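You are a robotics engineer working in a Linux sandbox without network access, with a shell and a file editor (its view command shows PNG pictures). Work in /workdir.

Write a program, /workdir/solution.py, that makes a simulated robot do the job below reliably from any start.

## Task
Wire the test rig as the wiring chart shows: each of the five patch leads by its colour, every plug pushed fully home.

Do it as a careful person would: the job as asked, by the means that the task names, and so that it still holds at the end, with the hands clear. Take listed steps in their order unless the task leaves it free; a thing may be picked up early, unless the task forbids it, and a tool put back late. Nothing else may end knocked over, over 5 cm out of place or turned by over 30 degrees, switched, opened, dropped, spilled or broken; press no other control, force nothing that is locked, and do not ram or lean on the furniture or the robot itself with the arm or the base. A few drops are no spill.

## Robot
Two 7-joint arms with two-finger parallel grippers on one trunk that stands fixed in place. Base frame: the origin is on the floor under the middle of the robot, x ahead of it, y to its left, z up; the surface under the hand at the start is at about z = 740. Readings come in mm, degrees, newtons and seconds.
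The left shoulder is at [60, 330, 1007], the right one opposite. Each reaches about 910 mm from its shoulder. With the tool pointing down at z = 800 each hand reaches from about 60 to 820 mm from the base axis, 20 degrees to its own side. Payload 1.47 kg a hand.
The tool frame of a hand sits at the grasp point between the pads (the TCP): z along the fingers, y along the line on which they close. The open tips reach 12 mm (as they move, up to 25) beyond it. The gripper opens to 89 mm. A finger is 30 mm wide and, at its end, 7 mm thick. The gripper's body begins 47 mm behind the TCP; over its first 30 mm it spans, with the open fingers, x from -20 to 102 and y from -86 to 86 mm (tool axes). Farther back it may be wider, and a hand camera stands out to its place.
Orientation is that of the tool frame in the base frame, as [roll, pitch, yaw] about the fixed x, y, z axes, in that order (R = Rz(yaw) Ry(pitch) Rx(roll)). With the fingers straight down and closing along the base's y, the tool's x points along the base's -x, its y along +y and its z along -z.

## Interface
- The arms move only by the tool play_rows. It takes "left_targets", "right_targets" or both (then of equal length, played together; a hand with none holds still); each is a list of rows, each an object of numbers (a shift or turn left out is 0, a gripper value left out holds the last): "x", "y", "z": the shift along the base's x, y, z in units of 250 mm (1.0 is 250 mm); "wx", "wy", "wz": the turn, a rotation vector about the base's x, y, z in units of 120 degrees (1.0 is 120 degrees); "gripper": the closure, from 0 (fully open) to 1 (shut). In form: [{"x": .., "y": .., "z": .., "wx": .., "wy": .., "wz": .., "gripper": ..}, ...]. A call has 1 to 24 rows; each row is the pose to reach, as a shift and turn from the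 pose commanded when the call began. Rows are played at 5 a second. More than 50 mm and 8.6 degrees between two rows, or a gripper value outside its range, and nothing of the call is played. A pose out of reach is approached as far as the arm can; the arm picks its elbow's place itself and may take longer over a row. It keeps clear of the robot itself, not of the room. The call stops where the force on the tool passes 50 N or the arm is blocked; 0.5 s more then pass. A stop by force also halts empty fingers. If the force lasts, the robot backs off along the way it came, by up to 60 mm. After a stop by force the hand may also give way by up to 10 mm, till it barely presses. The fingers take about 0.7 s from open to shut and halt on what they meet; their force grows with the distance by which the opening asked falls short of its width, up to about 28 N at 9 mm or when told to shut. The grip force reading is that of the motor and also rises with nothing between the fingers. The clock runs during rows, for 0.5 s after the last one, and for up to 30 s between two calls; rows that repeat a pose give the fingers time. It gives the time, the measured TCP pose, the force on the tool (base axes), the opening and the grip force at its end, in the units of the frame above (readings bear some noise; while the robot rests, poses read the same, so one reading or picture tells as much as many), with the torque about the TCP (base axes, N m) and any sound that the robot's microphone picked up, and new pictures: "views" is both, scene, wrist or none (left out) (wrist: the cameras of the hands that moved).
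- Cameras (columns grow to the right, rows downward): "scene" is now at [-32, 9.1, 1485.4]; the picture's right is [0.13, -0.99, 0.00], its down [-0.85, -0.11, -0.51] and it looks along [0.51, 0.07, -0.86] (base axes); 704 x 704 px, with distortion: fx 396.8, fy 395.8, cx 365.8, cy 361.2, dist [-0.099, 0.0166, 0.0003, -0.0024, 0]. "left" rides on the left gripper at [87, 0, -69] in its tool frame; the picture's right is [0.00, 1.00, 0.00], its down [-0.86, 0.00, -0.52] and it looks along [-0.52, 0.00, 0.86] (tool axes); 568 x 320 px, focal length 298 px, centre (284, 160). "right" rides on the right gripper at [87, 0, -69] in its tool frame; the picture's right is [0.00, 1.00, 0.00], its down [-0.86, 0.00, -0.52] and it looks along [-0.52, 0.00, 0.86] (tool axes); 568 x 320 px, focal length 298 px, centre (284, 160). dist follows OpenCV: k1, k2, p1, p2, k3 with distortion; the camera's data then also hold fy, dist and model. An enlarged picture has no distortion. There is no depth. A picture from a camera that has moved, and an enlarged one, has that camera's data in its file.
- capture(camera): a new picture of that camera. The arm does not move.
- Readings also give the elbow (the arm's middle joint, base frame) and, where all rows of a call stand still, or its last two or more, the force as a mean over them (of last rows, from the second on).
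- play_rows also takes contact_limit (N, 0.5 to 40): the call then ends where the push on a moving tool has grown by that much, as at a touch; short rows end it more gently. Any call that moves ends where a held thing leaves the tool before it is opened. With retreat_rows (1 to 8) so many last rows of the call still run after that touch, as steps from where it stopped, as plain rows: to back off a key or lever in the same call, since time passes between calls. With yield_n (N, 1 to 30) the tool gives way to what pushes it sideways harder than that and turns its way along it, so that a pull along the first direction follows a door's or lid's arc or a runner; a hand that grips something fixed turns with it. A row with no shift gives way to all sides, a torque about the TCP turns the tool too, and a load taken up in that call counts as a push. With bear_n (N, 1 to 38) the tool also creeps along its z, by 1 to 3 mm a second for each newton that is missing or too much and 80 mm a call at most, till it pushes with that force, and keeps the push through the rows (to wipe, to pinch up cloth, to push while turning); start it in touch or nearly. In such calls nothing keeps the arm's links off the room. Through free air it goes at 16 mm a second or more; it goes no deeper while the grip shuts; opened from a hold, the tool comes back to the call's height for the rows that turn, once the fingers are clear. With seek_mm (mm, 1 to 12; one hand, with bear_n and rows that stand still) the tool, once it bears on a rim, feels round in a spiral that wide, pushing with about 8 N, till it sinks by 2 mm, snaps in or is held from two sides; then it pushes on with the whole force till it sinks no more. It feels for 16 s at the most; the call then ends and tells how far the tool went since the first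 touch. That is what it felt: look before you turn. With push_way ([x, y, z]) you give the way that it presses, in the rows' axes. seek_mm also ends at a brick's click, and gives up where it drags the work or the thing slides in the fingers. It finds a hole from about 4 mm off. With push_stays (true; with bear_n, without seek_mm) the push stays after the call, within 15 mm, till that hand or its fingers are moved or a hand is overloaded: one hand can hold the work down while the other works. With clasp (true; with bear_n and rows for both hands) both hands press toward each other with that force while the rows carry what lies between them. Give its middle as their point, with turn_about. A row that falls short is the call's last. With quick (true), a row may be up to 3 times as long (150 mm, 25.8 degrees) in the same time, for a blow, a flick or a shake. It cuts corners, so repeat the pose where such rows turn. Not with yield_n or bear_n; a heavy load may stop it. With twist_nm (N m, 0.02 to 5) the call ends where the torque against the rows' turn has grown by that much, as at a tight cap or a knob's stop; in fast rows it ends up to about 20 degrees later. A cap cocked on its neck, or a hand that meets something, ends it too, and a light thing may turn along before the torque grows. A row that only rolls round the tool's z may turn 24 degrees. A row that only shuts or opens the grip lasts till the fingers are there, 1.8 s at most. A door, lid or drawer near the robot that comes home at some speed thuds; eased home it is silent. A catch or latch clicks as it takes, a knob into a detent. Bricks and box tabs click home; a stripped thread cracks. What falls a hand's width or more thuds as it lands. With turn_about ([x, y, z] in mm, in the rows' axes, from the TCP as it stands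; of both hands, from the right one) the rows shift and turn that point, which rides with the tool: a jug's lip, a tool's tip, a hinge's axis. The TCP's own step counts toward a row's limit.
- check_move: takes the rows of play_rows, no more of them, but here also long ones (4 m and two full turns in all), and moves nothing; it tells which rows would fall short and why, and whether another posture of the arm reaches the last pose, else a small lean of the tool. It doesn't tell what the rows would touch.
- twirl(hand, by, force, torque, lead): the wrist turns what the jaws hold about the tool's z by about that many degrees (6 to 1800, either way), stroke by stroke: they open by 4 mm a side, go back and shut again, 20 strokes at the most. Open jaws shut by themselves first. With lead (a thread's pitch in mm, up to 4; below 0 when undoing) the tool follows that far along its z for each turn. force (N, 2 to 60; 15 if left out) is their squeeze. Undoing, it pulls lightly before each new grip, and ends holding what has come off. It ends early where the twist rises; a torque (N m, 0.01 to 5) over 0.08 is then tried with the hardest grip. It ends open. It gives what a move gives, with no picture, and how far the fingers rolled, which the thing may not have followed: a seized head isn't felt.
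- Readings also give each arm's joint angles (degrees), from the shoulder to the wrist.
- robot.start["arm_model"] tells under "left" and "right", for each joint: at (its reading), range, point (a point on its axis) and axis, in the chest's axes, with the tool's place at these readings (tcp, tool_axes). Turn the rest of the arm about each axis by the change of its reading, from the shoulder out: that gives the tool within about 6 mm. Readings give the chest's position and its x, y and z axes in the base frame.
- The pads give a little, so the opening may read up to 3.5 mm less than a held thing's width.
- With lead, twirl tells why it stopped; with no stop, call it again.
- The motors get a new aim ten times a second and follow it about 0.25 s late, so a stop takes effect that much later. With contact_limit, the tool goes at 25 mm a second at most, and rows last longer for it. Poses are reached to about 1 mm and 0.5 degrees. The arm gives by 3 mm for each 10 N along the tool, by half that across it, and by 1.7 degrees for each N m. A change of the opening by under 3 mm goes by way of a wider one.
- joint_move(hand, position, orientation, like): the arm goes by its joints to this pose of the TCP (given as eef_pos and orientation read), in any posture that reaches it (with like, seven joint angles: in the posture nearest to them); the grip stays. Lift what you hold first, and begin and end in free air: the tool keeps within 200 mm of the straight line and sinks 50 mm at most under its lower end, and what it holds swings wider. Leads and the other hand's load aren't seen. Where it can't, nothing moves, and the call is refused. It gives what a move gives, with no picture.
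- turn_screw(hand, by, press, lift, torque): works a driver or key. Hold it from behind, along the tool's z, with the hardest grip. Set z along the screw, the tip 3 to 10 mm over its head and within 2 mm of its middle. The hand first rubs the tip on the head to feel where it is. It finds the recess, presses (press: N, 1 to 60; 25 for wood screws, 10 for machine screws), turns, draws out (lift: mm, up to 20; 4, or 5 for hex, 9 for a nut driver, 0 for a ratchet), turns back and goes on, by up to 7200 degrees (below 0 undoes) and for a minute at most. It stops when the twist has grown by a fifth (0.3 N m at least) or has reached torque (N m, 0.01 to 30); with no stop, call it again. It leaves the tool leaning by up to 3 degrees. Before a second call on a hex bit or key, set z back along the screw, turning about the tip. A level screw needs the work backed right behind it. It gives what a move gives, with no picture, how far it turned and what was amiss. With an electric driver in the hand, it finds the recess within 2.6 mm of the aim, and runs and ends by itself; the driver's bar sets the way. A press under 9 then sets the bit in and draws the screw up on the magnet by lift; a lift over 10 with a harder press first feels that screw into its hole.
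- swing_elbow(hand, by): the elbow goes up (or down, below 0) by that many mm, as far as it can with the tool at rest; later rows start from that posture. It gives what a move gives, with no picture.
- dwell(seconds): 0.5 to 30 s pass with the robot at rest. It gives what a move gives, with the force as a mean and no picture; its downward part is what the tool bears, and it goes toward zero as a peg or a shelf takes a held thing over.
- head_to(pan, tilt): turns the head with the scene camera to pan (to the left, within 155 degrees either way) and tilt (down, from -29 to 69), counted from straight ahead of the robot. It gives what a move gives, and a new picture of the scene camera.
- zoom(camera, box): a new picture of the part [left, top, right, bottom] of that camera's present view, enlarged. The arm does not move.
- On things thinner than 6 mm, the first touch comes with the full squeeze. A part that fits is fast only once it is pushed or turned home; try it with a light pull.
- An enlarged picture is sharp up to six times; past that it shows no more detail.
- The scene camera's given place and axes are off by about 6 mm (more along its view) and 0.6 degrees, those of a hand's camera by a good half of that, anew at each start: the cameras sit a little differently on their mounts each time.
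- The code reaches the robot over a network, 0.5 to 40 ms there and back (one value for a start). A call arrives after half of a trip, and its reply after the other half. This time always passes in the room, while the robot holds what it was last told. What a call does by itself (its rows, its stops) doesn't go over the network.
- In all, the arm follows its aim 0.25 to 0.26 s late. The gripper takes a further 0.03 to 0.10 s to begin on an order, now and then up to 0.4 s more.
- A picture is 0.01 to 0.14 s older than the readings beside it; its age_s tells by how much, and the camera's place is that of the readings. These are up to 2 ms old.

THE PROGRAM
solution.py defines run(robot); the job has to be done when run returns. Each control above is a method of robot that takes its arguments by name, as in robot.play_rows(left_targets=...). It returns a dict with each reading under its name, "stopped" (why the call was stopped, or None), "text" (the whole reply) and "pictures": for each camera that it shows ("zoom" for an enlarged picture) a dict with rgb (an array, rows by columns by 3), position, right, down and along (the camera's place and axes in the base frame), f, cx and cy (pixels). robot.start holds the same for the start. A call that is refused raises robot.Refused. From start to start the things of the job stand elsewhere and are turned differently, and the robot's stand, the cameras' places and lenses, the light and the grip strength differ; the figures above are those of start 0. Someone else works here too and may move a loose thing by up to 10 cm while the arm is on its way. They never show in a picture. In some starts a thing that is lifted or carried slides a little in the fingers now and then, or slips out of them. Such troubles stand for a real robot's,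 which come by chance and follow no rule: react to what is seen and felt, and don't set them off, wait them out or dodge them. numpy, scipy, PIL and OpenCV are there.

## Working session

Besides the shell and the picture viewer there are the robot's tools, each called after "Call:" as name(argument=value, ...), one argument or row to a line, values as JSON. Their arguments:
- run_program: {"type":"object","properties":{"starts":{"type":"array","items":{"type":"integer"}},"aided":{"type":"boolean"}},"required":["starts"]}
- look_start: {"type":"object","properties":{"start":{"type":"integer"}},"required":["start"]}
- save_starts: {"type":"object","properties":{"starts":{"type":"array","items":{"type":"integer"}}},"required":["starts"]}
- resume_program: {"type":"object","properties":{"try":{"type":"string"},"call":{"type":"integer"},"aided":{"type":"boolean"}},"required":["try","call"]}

Start 0 reads:
clock: 0.0
left_eef_pos: [431.8, 307.3, 1056.3]
left_orientation: [-180.0, 0.0, 180.0]
left_contact_force: [0.3, -0.6, -0.9]
left_torque: [-0.03, 0.0, -0.02]
left_width: 88.9
left_finger_force: 0.0
left_joint angles: [53.9, -28.8, -39.8, 122.2, -18.2, 81.1, -159.3]
left_elbow: [24.4, 434.5, 1284.7]
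right_eef_pos: [458.4, -63.7, 1045.6]
right_orientation: [180.0, 0.0, 180.0]
right_contact_force: [0.4, 0.0, -0.2]
right_torque: [-0.01, 0.01, 0.03]
right_width: 88.8
right_finger_force: 0.0
right_joint angles: [28.7, 0.0, 5.1, 104.1, 0.0, 76.0, -146.2]
right_elbow: [102.3, -300.7, 1294.8]
chest position: [0.0, -0.1, 1007.1]
chest axes: [[1.0, -0.0004, 0.0], [0.0004, 1.0, 0.0], [0.0, 0.0, 1.0]]
head pan, tilt: [7.4, 59.2]
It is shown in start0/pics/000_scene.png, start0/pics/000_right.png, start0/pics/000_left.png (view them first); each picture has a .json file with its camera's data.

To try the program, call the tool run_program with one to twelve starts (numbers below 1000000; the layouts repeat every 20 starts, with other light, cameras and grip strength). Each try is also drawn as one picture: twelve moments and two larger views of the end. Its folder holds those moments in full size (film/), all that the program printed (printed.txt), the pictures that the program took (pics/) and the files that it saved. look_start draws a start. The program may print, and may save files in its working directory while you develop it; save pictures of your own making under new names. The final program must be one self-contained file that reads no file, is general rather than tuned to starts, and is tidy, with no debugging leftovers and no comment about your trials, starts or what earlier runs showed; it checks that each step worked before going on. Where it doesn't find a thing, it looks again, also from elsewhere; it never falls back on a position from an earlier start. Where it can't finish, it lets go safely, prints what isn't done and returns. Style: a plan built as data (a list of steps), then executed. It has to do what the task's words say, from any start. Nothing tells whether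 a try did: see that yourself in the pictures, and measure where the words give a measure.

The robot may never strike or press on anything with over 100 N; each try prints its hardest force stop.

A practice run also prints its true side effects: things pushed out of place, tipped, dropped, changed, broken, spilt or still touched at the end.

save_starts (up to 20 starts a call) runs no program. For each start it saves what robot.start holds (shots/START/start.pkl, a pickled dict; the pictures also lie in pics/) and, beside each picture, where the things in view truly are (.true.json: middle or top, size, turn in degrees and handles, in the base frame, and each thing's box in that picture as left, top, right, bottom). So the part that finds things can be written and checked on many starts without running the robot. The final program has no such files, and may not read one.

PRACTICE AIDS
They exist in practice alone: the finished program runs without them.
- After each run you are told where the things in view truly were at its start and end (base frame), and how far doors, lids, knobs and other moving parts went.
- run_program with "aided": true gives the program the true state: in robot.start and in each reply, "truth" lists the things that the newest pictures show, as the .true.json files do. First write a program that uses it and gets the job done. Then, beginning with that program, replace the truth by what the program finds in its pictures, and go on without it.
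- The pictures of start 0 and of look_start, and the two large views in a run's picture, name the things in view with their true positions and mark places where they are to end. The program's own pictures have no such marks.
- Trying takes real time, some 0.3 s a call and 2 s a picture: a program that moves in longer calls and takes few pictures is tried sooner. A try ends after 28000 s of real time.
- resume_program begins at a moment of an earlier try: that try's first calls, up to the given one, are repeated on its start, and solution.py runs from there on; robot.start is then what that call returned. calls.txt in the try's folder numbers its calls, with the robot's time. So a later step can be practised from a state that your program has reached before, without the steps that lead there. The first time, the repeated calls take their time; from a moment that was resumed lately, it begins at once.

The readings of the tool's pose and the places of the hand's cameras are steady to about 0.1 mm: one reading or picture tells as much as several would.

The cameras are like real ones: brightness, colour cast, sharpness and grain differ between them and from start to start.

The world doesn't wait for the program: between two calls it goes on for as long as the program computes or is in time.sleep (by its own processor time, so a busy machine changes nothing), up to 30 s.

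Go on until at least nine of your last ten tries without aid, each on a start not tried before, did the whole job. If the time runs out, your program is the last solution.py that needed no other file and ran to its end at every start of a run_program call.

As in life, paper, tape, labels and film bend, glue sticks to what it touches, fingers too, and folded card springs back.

```bash
cd /workdir; ls -laR . | head -50; cat start0/pics/*.json; nproc; free -g; python3 -c "import cv2,scipy,numpy;print(cv2.__version__,scipy.__version__,numpy.__version__)"
```

```text
.:
total 16
drwxr-xr-x  4 agent agent 4096 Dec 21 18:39 .
drwxr-xr-x 22 root  root  4096 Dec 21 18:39 ..
drwxr-xr-x  2 agent agent 4096 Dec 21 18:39 pics
drwxr-xr-x  3 agent agent 4096 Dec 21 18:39 start0

./pics:
total 8
drwxr-xr-x 2 agent agent 4096 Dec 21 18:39 .
drwxr-xr-x 4 agent agent 4096 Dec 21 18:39 ..

./start0:
total 12
drwxr-xr-x 3 agent agent 4096 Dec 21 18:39 .
drwxr-xr-x 4 agent agent 4096 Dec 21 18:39 ..
drwxr-xr-x 2 agent agent 4096 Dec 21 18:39 pics

./start0/pics:
total 1100
drwxr-xr-x 2 agent agent   4096 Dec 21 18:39 .
drwxr-xr-x 3 agent agent   4096 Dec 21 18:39 ..
-rw-r--r-- 1 agent agent    195 Jan  1  1970 000_left.json
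-rw-r--r-- 1 agent agent 262909 Jan  1  1970 000_left.png
-rw-r--r-- 1 agent agent    193 Jan  1  1970 000_right.json
-rw-r--r-- 1 agent agent 237217 Jan  1  1970 000_right.png
-rw-r--r-- 1 agent agent    272 Jan  1  1970 000_scene.json
-rw-r--r-- 1 agent agent 598657 Jan  1  1970 000_scene.png
{"position": [344.7, 308.1, 1125.8], "right": [0.0006, 1.0, -0.0003], "down": [0.8558, -0.0004, 0.5172], "along": [0.5172, -0.0005, -0.8558], "f": 298.1, "cx": 284.0, "cy": 160.0, "age_s": 0.041}{"position": [371.9, -63.8, 1115.4], "right": [0.0005, 1.0, -0.0002], "down": [0.856, -0.0004, 0.5169], "along": [0.5169, -0.0005, -0.856], "f": 298.1, "cx": 284.0, "cy": 160.0, "age_s": 0.035}{"position": [-32.0, 9.1, 1485.4], "right": [0.1291, -0.9916, 0.0], "down": [-0.8519, -0.1109, -0.5118], "along": [0.5075, 0.0661, -0.8591], "f": 396.8, "cx": 365.8, "cy": 361.2, "fy": 395.8, "dist": [-0.099, 0.0166, 0.0003, -0.0024, 0], "model": "radial", "age_s": 0.041}2
               total        used        free      shared  buff/cache   available
Mem:               3           0           3           0           0           3
Swap:              0           0           0
4.12.0 1.16.1 2.3.5
```

View /workdir/start0/pics/000_scene.png

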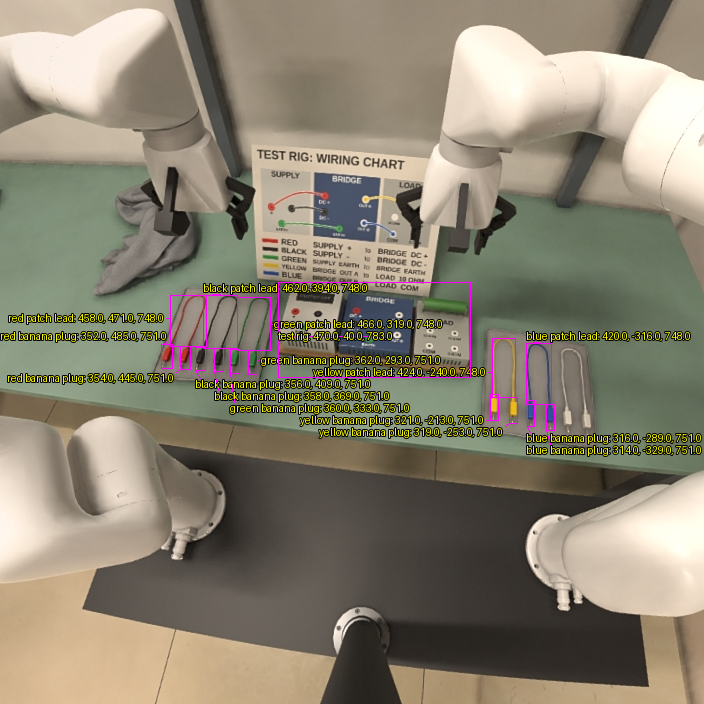

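View /workdir/start0/pics/000_right.png

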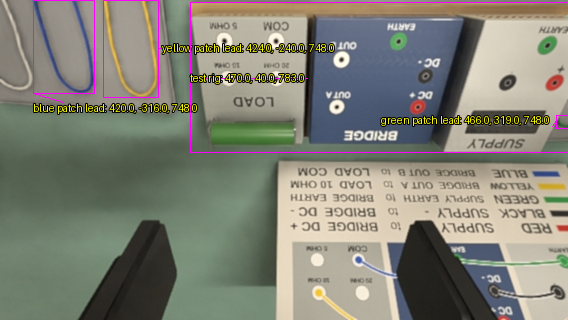

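View /workdir/start0/pics/000_left.png

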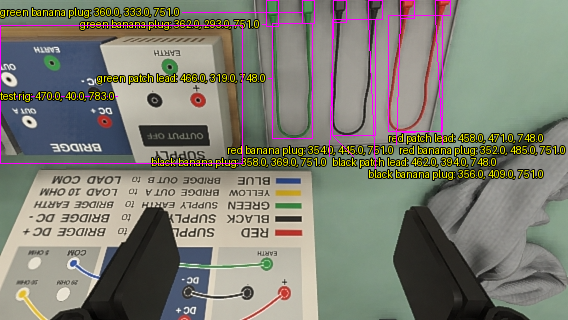

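Call:
save_starts(
  starts=[0,1,2,3,4,5,6,7,8,9,10,11,12,13,14,15,16,17,18,19],
)

```text
shots/0: start.pkl, pics/000_scene.true.json, pics/000_right.true.json, pics/000_left.true.json
shots/1: start.pkl, pics/000_scene.true.json, pics/000_right.true.json, pics/000_left.true.json
shots/2: start.pkl, pics/000_scene.true.json, pics/000_right.true.json, pics/000_left.true.json
shots/3: start.pkl, pics/000_scene.true.json, pics/000_right.true.json, pics/000_left.true.json
shots/4: start.pkl, pics/000_scene.true.json, pics/000_right.true.json, pics/000_left.true.json
shots/5: start.pkl, pics/000_scene.true.json, pics/000_right.true.json, pics/000_left.true.json
shots/6: start.pkl, pics/000_scene.true.json, pics/000_right.true.json, pics/000_left.true.json
shots/7: start.pkl, pics/000_scene.true.json, pics/000_right.true.json, pics/000_left.true.json
shots/8: start.pkl, pics/000_scene.true.json, pics/000_right.true.json, pics/000_left.true.json
shots/9: start.pkl, pics/000_scene.true.json, pics/000_right.true.json, pics/000_left.true.json
shots/10: start.pkl, pics/000_scene.true.json, pics/000_right.true.json, pics/000_left.true.json
shots/11: start.pkl, pics/000_scene.true.json, pics/000_right.true.json, pics/000_left.true.json
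shots/12: start.pkl, pics/000_scene.true.json, pics/000_right.true.json, pics/000_left.true.json
shots/13: start.pkl, pics/000_scene.true.json, pics/000_right.true.json, pics/000_left.true.json
shots/14: start.pkl, pics/000_scene.true.json, pics/000_right.true.json, pics/000_left.true.json
shots/15: start.pkl, pics/000_scene.true.json, pics/000_right.true.json, pics/000_left.true.json
shots/16: start.pkl, pics/000_scene.true.json, pics/000_right.true.json, pics/000_left.true.json
shots/17: start.pkl, pics/000_scene.true.json, pics/000_right.true.json, pics/000_left.true.json
shots/18: start.pkl, pics/000_scene.true.json, pics/000_right.true.json, pics/000_left.true.json
shots/19: start.pkl, pics/000_scene.true.json, pics/000_right.true.json, pics/000_left.true.json
```

```bash
cd /workdir; ls shots/0 shots/0/pics; cat shots/0/pics/000_scene.true.json; echo; python3 -c "
import pickle
s=pickle.load(open('shots/0/start.pkl','rb'))
for k,v in s.items():
    if k=='pictures':
        for c,p in v.items(): print(c,{a:(b if a!='rgb' else b.shape) for a,b in p.items()})
    else: print(k,repr(v))
"
```

```text
shots/0:
pics
start.pkl

shots/0/pics:
000_left.json
000_left.png
000_left.true.json
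000_right.json
000_right.png
000_right.true.json
000_scene.json
000_scene.png
000_scene.true.json
{"time_s": 0.0, "things": [{"name": "red patch lead", "centre": [458.0, 471.0, 748.0], "corners": [[381.0, 446.0, 751.0], [524.0, 462.0, 747.0], [517.0, 493.0, 747.0], [379.0, 487.0, 751.0]], "top_z": 751.0, "box": [170, 295, 206, 346]}, {"name": "red banana plug", "centre": [352.0, 485.0, 751.0], "size": [13.0, 13.0, 56.0], "yaw": -87.0, "tilt": 90, "foot_top_z": [745.0, 758.0], "box": [161, 344, 172, 368]}, {"name": "red banana plug", "centre": [354.0, 445.0, 751.0], "size": [13.0, 13.0, 56.0], "yaw": -87.0, "tilt": 90, "foot_top_z": [745.0, 758.0], "box": [180, 346, 190, 369]}, {"name": "black patch lead", "centre": [462.0, 394.0, 748.0], "corners": [[385.0, 371.0, 751.0], [531.0, 384.0, 747.0], [529.0, 412.0, 747.0], [383.0, 411.0, 751.0]], "top_z": 751.0, "box": [203, 295, 237, 348]}, {"name": "black banana plug", "centre": [356.0, 409.0, 751.0], "size": [13.0, 13.0, 56.0], "yaw": -87.0, "tilt": 90, "foot_top_z": [745.0, 758.0], "box": [195, 347, 205, 370]}, {"name": "black banana plug", "centre": [358.0, 369.0, 751.0], "size": [13.0, 13.0, 56.0], "yaw": -87.0, "tilt": 90, "foot_top_z": [745.0, 758.0], "box": [214, 348, 223, 371]}, {"name": "green patch lead", "centre": [466.0, 319.0, 748.0], "corners": [[389.0, 295.0, 751.0], [535.0, 308.0, 747.0], [533.0, 336.0, 747.0], [387.0, 335.0, 751.0]], "top_z": 751.0, "box": [237, 297, 270, 350]}, {"name": "green banana plug", "centre": [360.0, 333.0, 751.0], "size": [13.0, 13.0, 56.0], "yaw": -87.0, "tilt": 90, "foot_top_z": [745.0, 758.0], "box": [230, 349, 239, 373]}, {"name": "green banana plug", "centre": [362.0, 293.0, 751.0], "size": [13.0, 13.0, 56.0], "yaw": -87.0, "tilt": 90, "foot_top_z": [745.0, 758.0], "box": [248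, 350, 257, 374]}, {"name": "yellow patch lead", "centre": [424.0, -240.0, 748.0], "corners": [[491.0, -258.0, 747.0], [490.0, -233.0, 747.0], [348.0, -215.0, 751.0], [346.0, -255.0, 751.0]], "top_z": 751.0, "box": [492, 338, 515, 397]}, {"name": "yellow banana plug", "centre": [321.0, -213.0, 751.0], "size": [13.0, 13.0, 56.0], "yaw": -94.0, "tilt": 90, "foot_top_z": [745.0, 758.0], "box": [490, 394, 498, 420]}, {"name": "yellow banana plug", "centre": [319.0, -253.0, 751.0], "size": [13.0, 13.0, 56.0], "yaw": -94.0, "tilt": 90, "foot_top_z": [745.0, 758.0], "box": [509, 397, 517, 423]}, {"name": "blue patch lead", "centre": [420.0, -316.0, 748.0], "corners": [[485.0, -333.0, 747.0], [486.0, -308.0, 747.0], [343.0, -291.0, 751.0], [341.0, -331.0, 751.0]], "top_z": 751.0, "box": [526, 343, 551, 404]}, {"name": "blue banana plug", "centre": [316.0, -289.0, 751.0], "size": [13.0, 13.0, 56.0], "yaw": -94.0, "tilt": 90, "foot_top_z": [745.0, 758.0], "box": [527, 400, 534, 426]}, {"name": "blue banana plug", "centre": [314.0, -329.0, 751.0], "size": [13.0, 13.0, 56.0], "yaw": -94.0, "tilt": 90, "foot_top_z": [745.0, 758.0], "box": [546, 404, 554, 430]}, {"name": "test rig", "centre": [470.0, 40.0, 783.0], "size": [410.0, 160.0, 87.0], "yaw": -90.0, "tilt": 0, "foot_top_z": [740.0, 827.0], "box": [278, 282, 470, 377]}]}
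stopped None
text 'clock: 0.0\nleft_eef_pos: [431.8, 307.3, 1056.3]\nleft_orientation: [-180.0, 0.0, 180.0]\nleft_contact_force: [0.3, -0.6, -0.9]\nleft_torque: [-0.03, 0.0, -0.02]\nleft_width: 88.9\nleft_finger_force: 0.0\nleft_joint angles: [53.9, -28.8, -39.8, 122.2, -18.2, 81.1, -159.3]\nleft_elbow: [24.4, 434.5, 1284.7]\nright_eef_pos: [458.4, -63.7, 1045.6]\nright_orientation: [180.0, 0.0, 180.0]\nright_contact_force: [0.4, 0.0, -0.2]\nright_torque: [-0.01, 0.01, 0.03]\nright_width: 88.8\nright_finger_force: 0.0\nright_joint angles: [28.7, 0.0, 5.1, 104.1, 0.0, 76.0, -146.2]\nright_elbow: [102.3, -300.7, 1294.8]\nchest position: [0.0, -0.1, 1007.1]\nchest axes: [[1.0, -0.0004, 0.0], [0.0004, 1.0, 0.0], [0.0, 0.0, 1.0]]\nhead pan, tilt: [7.4, 59.2]'
clock 0.0
left_eef_pos [431.8, 307.3, 1056.3]
left_orientation [-180.0, 0.0, 180.0]
left_contact_force [0.3, -0.6, -0.9]
left_torque [-0.03, 0.0, -0.02]
left_width 88.9
left_finger_force 0.0
left_joint angles [53.9, -28.8, -39.8, 122.2, -18.2, 81.1, -159.3]
left_elbow [24.4, 434.5, 1284.7]
right_eef_pos [458.4, -63.7, 1045.6]
right_orientation [180.0, 0.0, 180.0]
right_contact_force [0.4, 0.0, -0.2]
right_torque [-0.01, 0.01, 0.03]
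right_width 88.8
right_finger_force 0.0
right_joint angles [28.7, 0.0, 5.1, 104.1, 0.0, 76.0, -146.2]
right_elbow [102.3, -300.7, 1294.8]
chest position [0.0, -0.1, 1007.1]
chest axes [[1.0, -0.0004, 0.0], [0.0004, 1.0, 0.0], [0.0, 0.0, 1.0]]
head pan, tilt [7.4, 59.2]
scene {'position': array([ -32. ,    9.1, 1485.4]), 'right': array([ 0.1291, -0.9916,  0.    ]), 'down': array([-0.8519, -0.1109, -0.5118]), 'along': array([ 0.5075,  0.0661, -0.8591]), 'f': 396.8, 'cx': 365.8, 'cy': 361.2, 'fy': 395.8, 'dist': array([-0.099 ,  0.0166,  0.0003, -0.0024,  0.    ]), 'model': 'radial', 'age_s': 0.041, 'rgb': (704, 704, 3)}
right {'position': array([ 371.9,  -63.8, 1115.4]), 'right': array([ 5.e-04,  1.e+00, -2.e-04]), 'down': array([ 8.560e-01, -4.000e-04,  5.169e-01]), 'along': array([ 5.169e-01, -5.000e-04, -8.560e-01]), 'f': 298.1, 'cx': 284.0, 'cy': 160.0, 'age_s': 0.035, 'rgb': (320, 568, 3)}
left {'position': array([ 344.7,  308.1, 1125.8]), 'right': array([ 6.e-04,  1.e+00, -3.e-04]), 'down': array([ 8.558e-01, -4.000e-04,  5.172e-01]), 'along': array([ 5.172e-01, -5.000e-04, -8.558e-01]), 'f': 298.1, 'cx': 284.0, 'cy': 160.0, 'age_s': 0.041, 'rgb': (320, 568, 3)}
arm_model {'left': {'at': [53.87, -28.81, -39.75, 122.24, -18.18, 81.14, -159.34], 'range': [[-175.0, 175.0], [-116.0, 118.0], [-175.0, 175.0], [-3.0, 181.0], [-175.0, 175.0], [-95.0, 178.0], [-175.0, 175.0]], 'point': [[60.0, 330.0, 0.0], [60.0, 330.0, 0.0], [-23.2, 444.0, 256.7], [24.7, 435.3, 276.2], [360.5, 334.4, 296.2], [360.5, 334.4, 296.2], [431.6, 307.5, 199.2]], 'axis': [[0.0, 0.0, -1.0], [0.8077, 0.5896, 0.0], [0.2841, -0.3892, -0.8762], [0.2906, 0.9059, -0.3082], [-0.9244, 0.3489, 0.1541], [0.3532, 0.9356, 0.0], [0.0, 0.0, 1.0]], 'slides': [False, False, False, False, False, False, False], 'tcp':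 [431.6, 307.5, 49.4], 'tool_axes': [[-1.0, 0.0004, 0.0], [0.0004, 1.0, 0.0], [0.0, 0.0, -1.0]]}, 'right': {'at': [28.69, -0.04, 5.09, 104.06, 0.0, 75.99, -146.2], 'range': [[-175.0, 175.0], [-116.0, 118.0], [-175.0, 175.0], [-3.0, 181.0], [-175.0, 175.0], [-95.0, 178.0], [-175.0, 175.0]], 'point': [[60.0, -330.0, 0.0], [60.0, -330.0, 0.0], [59.8, -330.1, 293.0], [103.4, -300.9, 293.0], [395.3, -105.7, 285.3], [395.3, -105.7, 285.3], [458.4, -63.5, 188.3]], 'axis': [[0.0, 0.0, 1.0], [-0.48, 0.8773, 0.0], [-0.0007, -0.0004, 1.0], [-0.556, 0.8312, -0.0001], [0.8065, 0.5394, -0.2422], [-0.556, 0.8312, -0.0001], [0.0, -0.0001, -1.0]], 'slides': [False, False, False, False, False, False, False], 'tcp': [458.4, -63.5, 38.5], 'tool_axes': [[-1.0, 0.0003, 0.0], [0.0003, 1.0, -0.0001], [0.0, -0.0001, -1.0]]}}
```

```bash
cd /workdir; mkdir -p v; python3 -c "
import pickle,cv2,numpy as np
for g in range(5):
    ims=[]
    for i in range(4*g,4*g+4):
        s=pickle.load(open(f'shots/{i}/start.pkl','rb'))
        im=s['pictures']['scene']['rgb'][:,:,::-1].copy()
        cv2.putText(im,str(i),(10,30),0,1,(0,0,255),2)
        ims.append(im)
    cv2.imwrite(f'v/m{g}.png',np.vstack([np.hstack(ims[:2]),np.hstack(ims[2:])]))
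"
```

```text
(no output)
```

View /workdir/v/m0.png

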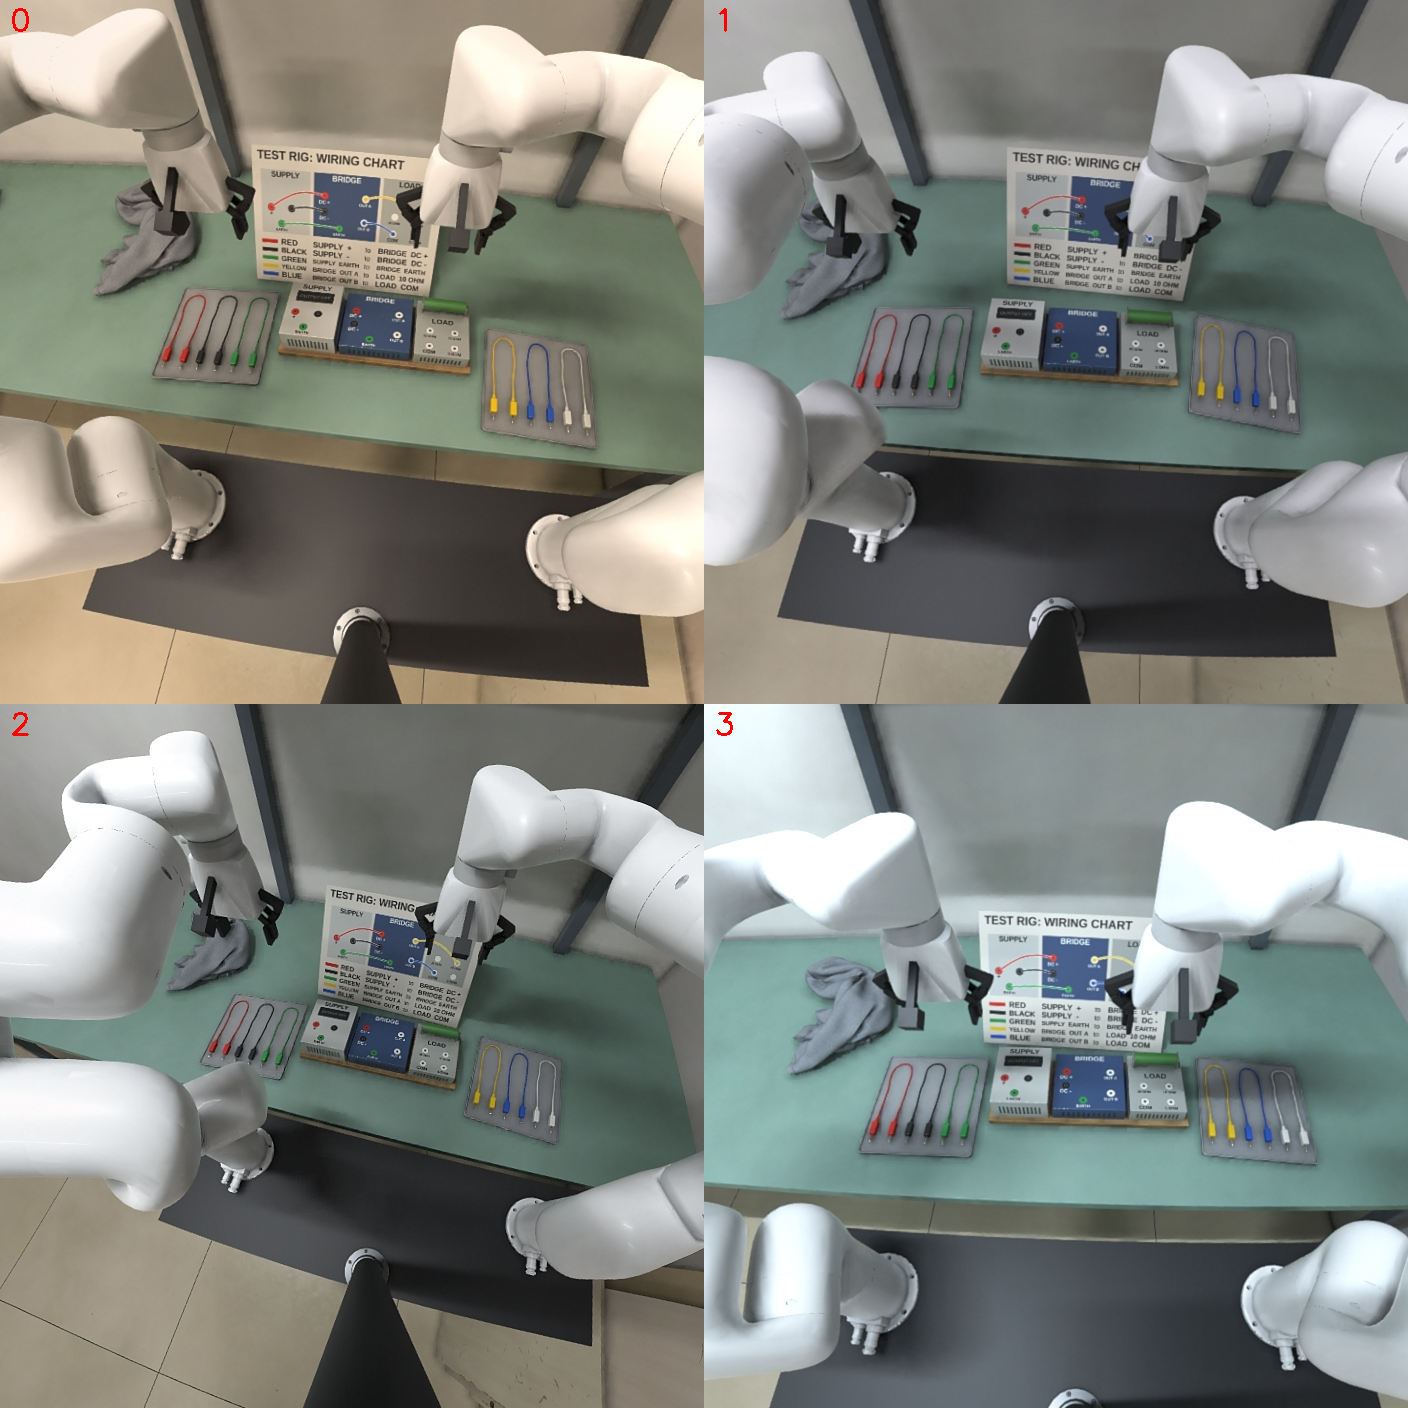

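View /workdir/v/m1.png

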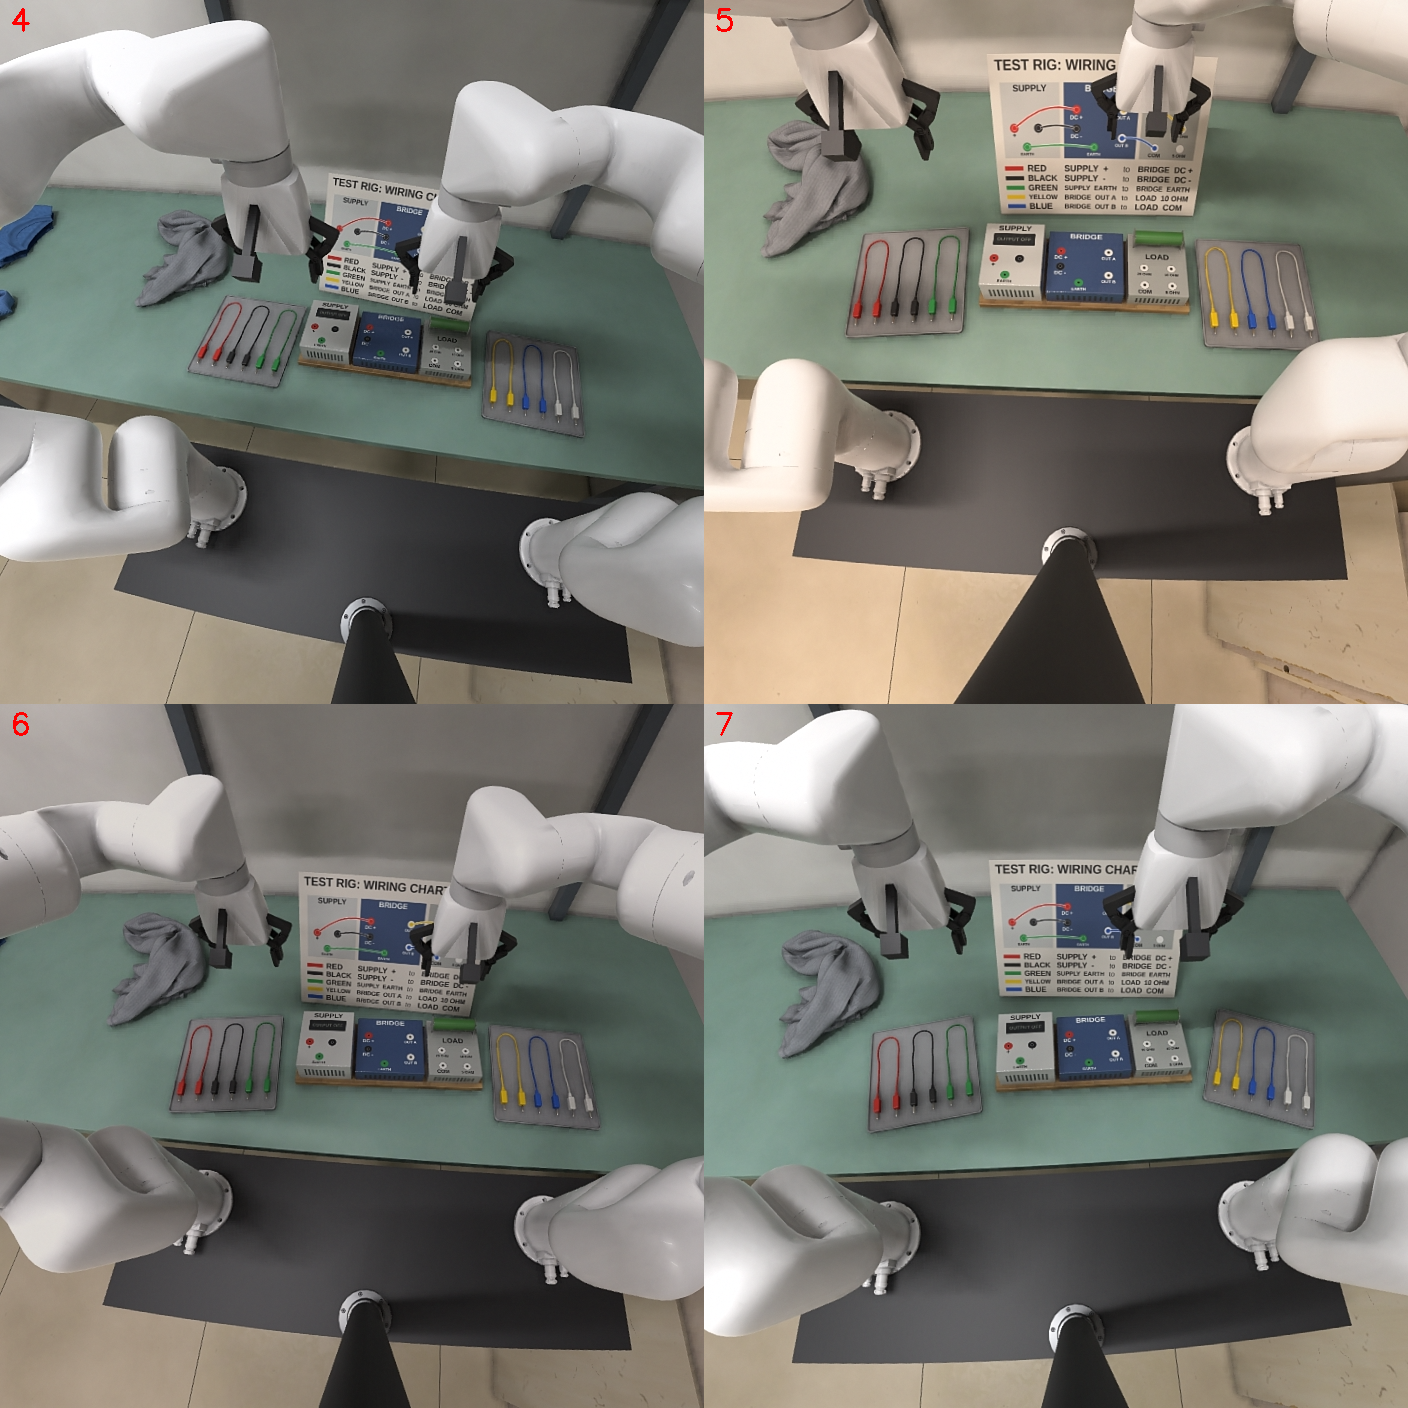

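```bash
cd /workdir; python3 -c "
import pickle,cv2,numpy as np,json
for g in range(2):
    ims=[]
    for i in range(10*g,10*g+10):
        s=pickle.load(open(f'shots/{i}/start.pkl','rb'))
        im=s['right']['rgb'][::-1,::-1,::-1].copy()if 'right' in s else s['pictures']['right']['rgb'][::-1,::-1,::-1].copy()
        cv2.putText(im,str(i),(10,30),0,1,(0,0,255),2)
        ims.append(im)
    ims+= [ims[0]*0]*2
    cv2.imwrite(f'v/r{g}.png',np.vstack([np.hstack(ims[k:k+3]) for k in range(0,12,3)]))
for i in range(20):
    t=json.load(open(f'shots/{i}/pics/000_scene.true.json'))['things']
    s=pickle.load(open(f'shots/{i}/start.pkl','rb'))
    print(i,s['left_eef_pos'],s['right_eef_pos'],s['left_orientation'],s['right_orientation'],s['head pan, tilt'],s['chest position'], s['pictures']['scene']['position'])
    print('   ',[(x['name'][:3],x['centre'],x['yaw']) for x in t if x['name']=='test rig'],[(x['name'][:3],*x['centre'],x['yaw']) for x in t if x['name'] in('red banana plug','blue banana plug')])
"
```

```text
0 [431.8, 307.3, 1056.3] [458.4, -63.7, 1045.6] [-180.0, 0.0, 180.0] [180.0, 0.0, 180.0] [7.4, 59.2] [0.0, -0.1, 1007.1] [ -32.     9.1 1485.4]
    [('tes', [470.0, 40.0, 783.0], -90.0)] [('red', 352.0, 485.0, 751.0, -87.0), ('red', 354.0, 445.0, 751.0, -87.0), ('blu', 316.0, -289.0, 751.0, -94.0), ('blu', 314.0, -329.0, 751.0, -94.0)]
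1 [436.5, 331.3, 1014.7] [447.8, -116.4, 1026.7] [-180.0, 0.0, -180.0] [180.0, 0.0, 180.0] [4.0, 60.6] [-0.1, -0.0, 1007.0] [ -33.3    4.9 1483.7]
    [] [('red', 301.0, 442.0, 751.0, -86.0), ('red', 303.0, 402.0, 751.0, -87.0), ('blu', 322.0, -339.0, 751.0, -98.0), ('blu', 317.0, -378.0, 751.0, -99.0)]
2 [381.4, 353.9, 1100.6] [462.1, -23.5, 1071.1] [-180.0, 0.0, 179.9] [-180.0, 0.0, 179.9] [14.4, 61.6] [-0.0, 0.0, 1007.0] [ -36.5   16.8 1482.6]
    [('tes', [414.0, 94.0, 783.0], -89.0)] [('red', 295.0, 538.0, 751.0, -87.0), ('red', 297.0, 498.0, 751.0, -87.0), ('blu', 321.0, -245.0, 751.0, -94.0), ('blu', 318.0, -285.0, 751.0, -95.0)]
3 [408.9, 216.5, 1052.1] [376.7, -107.7, 1074.2] [-180.0, 0.0, 180.0] [-180.0, 0.0, 179.9] [2.5, 52.3] [0.1, 0.1, 1007.0] [ -23.7    3.4 1494.4]
    [] [('red', 363.0, 433.0, 751.0, -90.0), ('red', 363.0, 393.0, 751.0, -90.0), ('blu', 374.0, -338.0, 751.0, -95.0), ('blu', 371.0, -377.0, 751.0, -95.0)]
4 [338.9, 196.2, 1113.0] [388.6, -46.7, 1062.2] [-180.0, 0.0, 180.0] [-180.0, 0.0, -180.0] [8.6, 57.7] [0.0, -0.0, 1006.8] [ -30.5   10.9 1487.3]
    [('tes', [470.0, 40.0, 783.0], -90.0)] [('red', 379.0, 487.0, 751.0, -92.0), ('red', 378.0, 447.0, 751.0, -92.0), ('blu', 367.0, -293.0, 751.0, -94.0), ('blu', 364.0, -332.0, 751.0, -94.0)]
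5 [389.1, 250.2, 1091.3] [527.1, -94.3, 1009.5] [180.0, 0.1, 180.0] [-180.0, 0.0, 180.0] [2.9, 68.8] [-0.0, 0.0, 1007.2] [ -44.     3.  1474.8]
    [] [('red', 318.0, 438.0, 751.0, -85.0), ('red', 321.0, 398.0, 751.0, -86.0), ('blu', 324.0, -339.0, 751.0, -90.0), ('blu', 324.0, -379.0, 751.0, -90.0)]
6 [449.1, 249.3, 1005.9] [448.6, -113.3, 1003.5] [-180.0, 0.0, -180.0] [180.0, 0.0, -180.0] [4.5, 60.3] [-0.0, 0.1, 1007.0] [ -33.     5.4 1484.1]
    [('tes', [415.0, -13.0, 783.0], -88.0)] [('red', 289.0, 438.0, 751.0, -83.0), ('red', 294.0, 398.0, 751.0, -83.0), ('blu', 323.0, -343.0, 751.0, -91.0), ('blu', 322.0, -383.0, 751.0, -92.0)]
7 [421.2, 191.6, 1079.1] [364.9, -142.5, 1110.6] [-180.0, 0.0, 179.9] [180.0, 0.0, 179.9] [-3.4, 60.2] [-0.0, 0.1, 1007.0] [ -32.8   -4.1 1484.2]
    [('tes', [418.0, -66.0, 783.0], -90.0)] [('red', 314.0, 384.0, 751.0, -81.0), ('red', 320.0, 345.0, 751.0, -81.0), ('blu', 310.0, -395.0, 751.0, -111.0), ('blu', 296.0, -433.0, 751.0, -111.0)]
8 [387.0, 253.4, 1089.6] [382.3, -84.4, 1102.5] [-180.0, 0.1, -180.0] [180.0, 0.0, 179.9] [4.5, 66.0] [0.1, -0.0, 1006.9] [ -40.3    4.9 1477.7]
    [('tes', [458.0, 45.0, 783.0], -89.0)] [('red', 357.0, 481.0, 751.0, -90.0), ('red', 357.0, 441.0, 751.0, -90.0), ('blu', 348.0, -287.0, 751.0, -101.0), ('blu', 340.0, -326.0, 751.0, -101.0)]
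9 [412.2, 210.4, 1018.3] [379.6, -95.8, 1088.1] [180.0, 0.1, 180.0] [-180.0, 0.0, 180.0] [0.7, 57.5] [0.1, -0.2, 1007.0] [-2.9400e+01  9.0000e-01  1.4876e+03]
    [] [('red', 375.0, 442.0, 751.0, -83.0), ('red', 380.0, 402.0, 751.0, -83.0), ('blu', 402.0, -346.0, 751.0, -95.0), ('blu', 398.0, -386.0, 751.0, -96.0)]
10 [406.5, 221.3, 1040.5] [412.1, -210.6, 1064.7] [-180.0, 0.0, -180.0] [-180.0, 0.0, 179.9] [-5.2, 60.5] [0.0, -0.1, 1007.1] [ -33.3   -6.2 1483.9]
    [] [('red', 336.0, 386.0, 751.0, -93.0), ('red', 334.0, 346.0, 751.0, -93.0), ('blu', 257.0, -395.0, 751.0, -88.0), ('blu', 258.0, -435.0, 751.0, -88.0)]
11 [385.7, 256.0, 1081.0] [443.4, -133.2, 1024.3] [-180.0, 0.0, 180.0] [-180.0, 0.0, 179.9] [3.9, 60.8] [-0.0, -0.1, 1007.2] [ -33.6    4.6 1483.4]
    [('tes', [408.0, -11.0, 783.0], -91.0)] [('red', 335.0, 438.0, 751.0, -91.0), ('red', 334.0, 398.0, 751.0, -91.0), ('blu', 309.0, -342.0, 751.0, -88.0), ('blu', 311.0, -382.0, 751.0, -88.0)]
12 [483.5, 253.4, 1012.1] [444.4, -129.8, 1047.8] [180.0, 0.0, 180.0] [-180.0, 0.0, 180.0] [-0.5, 55.2] [-0.0, -0.1, 1006.9] [-2.6800e+01 -6.0000e-01  1.4906e+03]
    [] [('red', 320.0, 433.0, 751.0, -82.0), ('red', 325.0, 394.0, 751.0, -82.0), ('blu', 301.0, -341.0, 751.0, -108.0), ('blu', 289.0, -379.0, 751.0, -108.0)]
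13 [390.1, 248.8, 1075.8] [379.4, -96.9, 1076.5] [180.0, 0.1, -180.0] [-180.0, 0.0, -180.0] [6.4, 64.9] [0.0, 0.0, 1006.9] [ -39.1    7.1 1478.8]
    [('tes', [459.0, 40.0, 783.0], -91.0)] [('red', 359.0, 488.0, 751.0, -82.0), ('red', 364.0, 448.0, 751.0, -82.0), ('blu', 379.0, -292.0, 751.0, -91.0), ('blu', 379.0, -332.0, 751.0, -91.0)]
14 [373.1, 118.6, 1095.7] [370.1, -127.7, 1093.9] [180.0, 0.0, -180.0] [-180.0, 0.0, -180.0] [-4.3, 60.0] [-0.0, -0.1, 1007.2] [ -32.6   -5.3 1484.6]
    [('tes', [409.0, -64.0, 783.0], -91.0)] [('red', 335.0, 383.0, 751.0, -93.0), ('red', 333.0, 344.0, 751.0, -93.0), ('blu', 329.0, -397.0, 751.0, -100.0), ('blu', 321.0, -436.0, 751.0, -101.0)]
15 [439.8, 302.9, 1018.9] [438.3, -148.0, 1050.7] [-180.0, 0.0, 180.0] [180.0, 0.0, 179.9] [2.7, 54.2] [-0.0, 0.1, 1007.1] [ -25.7    3.6 1492. ]
    [] [('red', 377.0, 425.0, 751.0, -87.0), ('red', 379.0, 385.0, 751.0, -87.0), ('blu', 363.0, -346.0, 751.0, -87.0), ('blu', 365.0, -386.0, 751.0, -87.0)]
16 [412.1, 211.0, 1047.0] [446.7, -120.6, 1006.4] [180.0, 0.1, -180.0] [-180.0, 0.0, -180.0] [1.3, 60.9] [0.0, -0.0, 1007.1] [ -33.5    1.6 1483.4]
    [('tes', [414.0, -8.0, 783.0], -92.0)] [('red', 318.0, 432.0, 751.0, -86.0), ('red', 320.0, 393.0, 751.0, -87.0), ('blu', 269.0, -340.0, 751.0, -93.0), ('blu', 266.0, -380.0, 751.0, -94.0)]
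17 [381.6, 86.2, 1070.0] [425.4, -182.6, 1050.3] [-180.0, 0.0, 179.9] [180.0, 0.1, 179.9] [-8.5, 48.9] [-0.0, 0.0, 1006.9] [ -21.1  -12.1 1499.2]
    [('tes', [459.0, -112.0, 783.0], -91.0)] [('red', 354.0, 332.0, 751.0, -88.0), ('red', 356.0, 292.0, 751.0, -88.0), ('blu', 347.0, -435.0, 751.0, -90.0), ('blu', 347.0, -475.0, 751.0, -90.0)]
18 [393.4, 243.5, 1081.3] [438.9, -146.5, 1017.1] [-180.0, 0.0, -180.0] [180.0, 0.0, 180.0] [3.6, 49.8] [-0.0, 0.2, 1006.9] [ -21.2    5.1 1498. ]
    [('tes', [430.0, -10.0, 783.0], -86.0)] [('red', 307.0, 431.0, 751.0, -90.0), ('red', 307.0, 391.0, 751.0, -90.0), ('blu', 325.0, -345.0, 751.0, -92.0), ('blu', 324.0, -385.0, 751.0, -92.0)]
19 [490.4, 309.7, 1044.0] [443.4, -132.1, 1062.1] [180.0, 0.0, 180.0] [-180.0, 0.0, 180.0] [5.0, 64.5] [-0.2, 0.2, 1007.1] [ -38.4    5.6 1479.2]
    [('tes', [411.0, -15.0, 783.0], -91.0)] [('red', 306.0, 444.0, 751.0, -88.0), ('red', 307.0, 404.0, 751.0, -88.0), ('blu', 311.0, -341.0, 751.0, -99.0), ('blu', 305.0, -380.0, 751.0, -99.0)]
```

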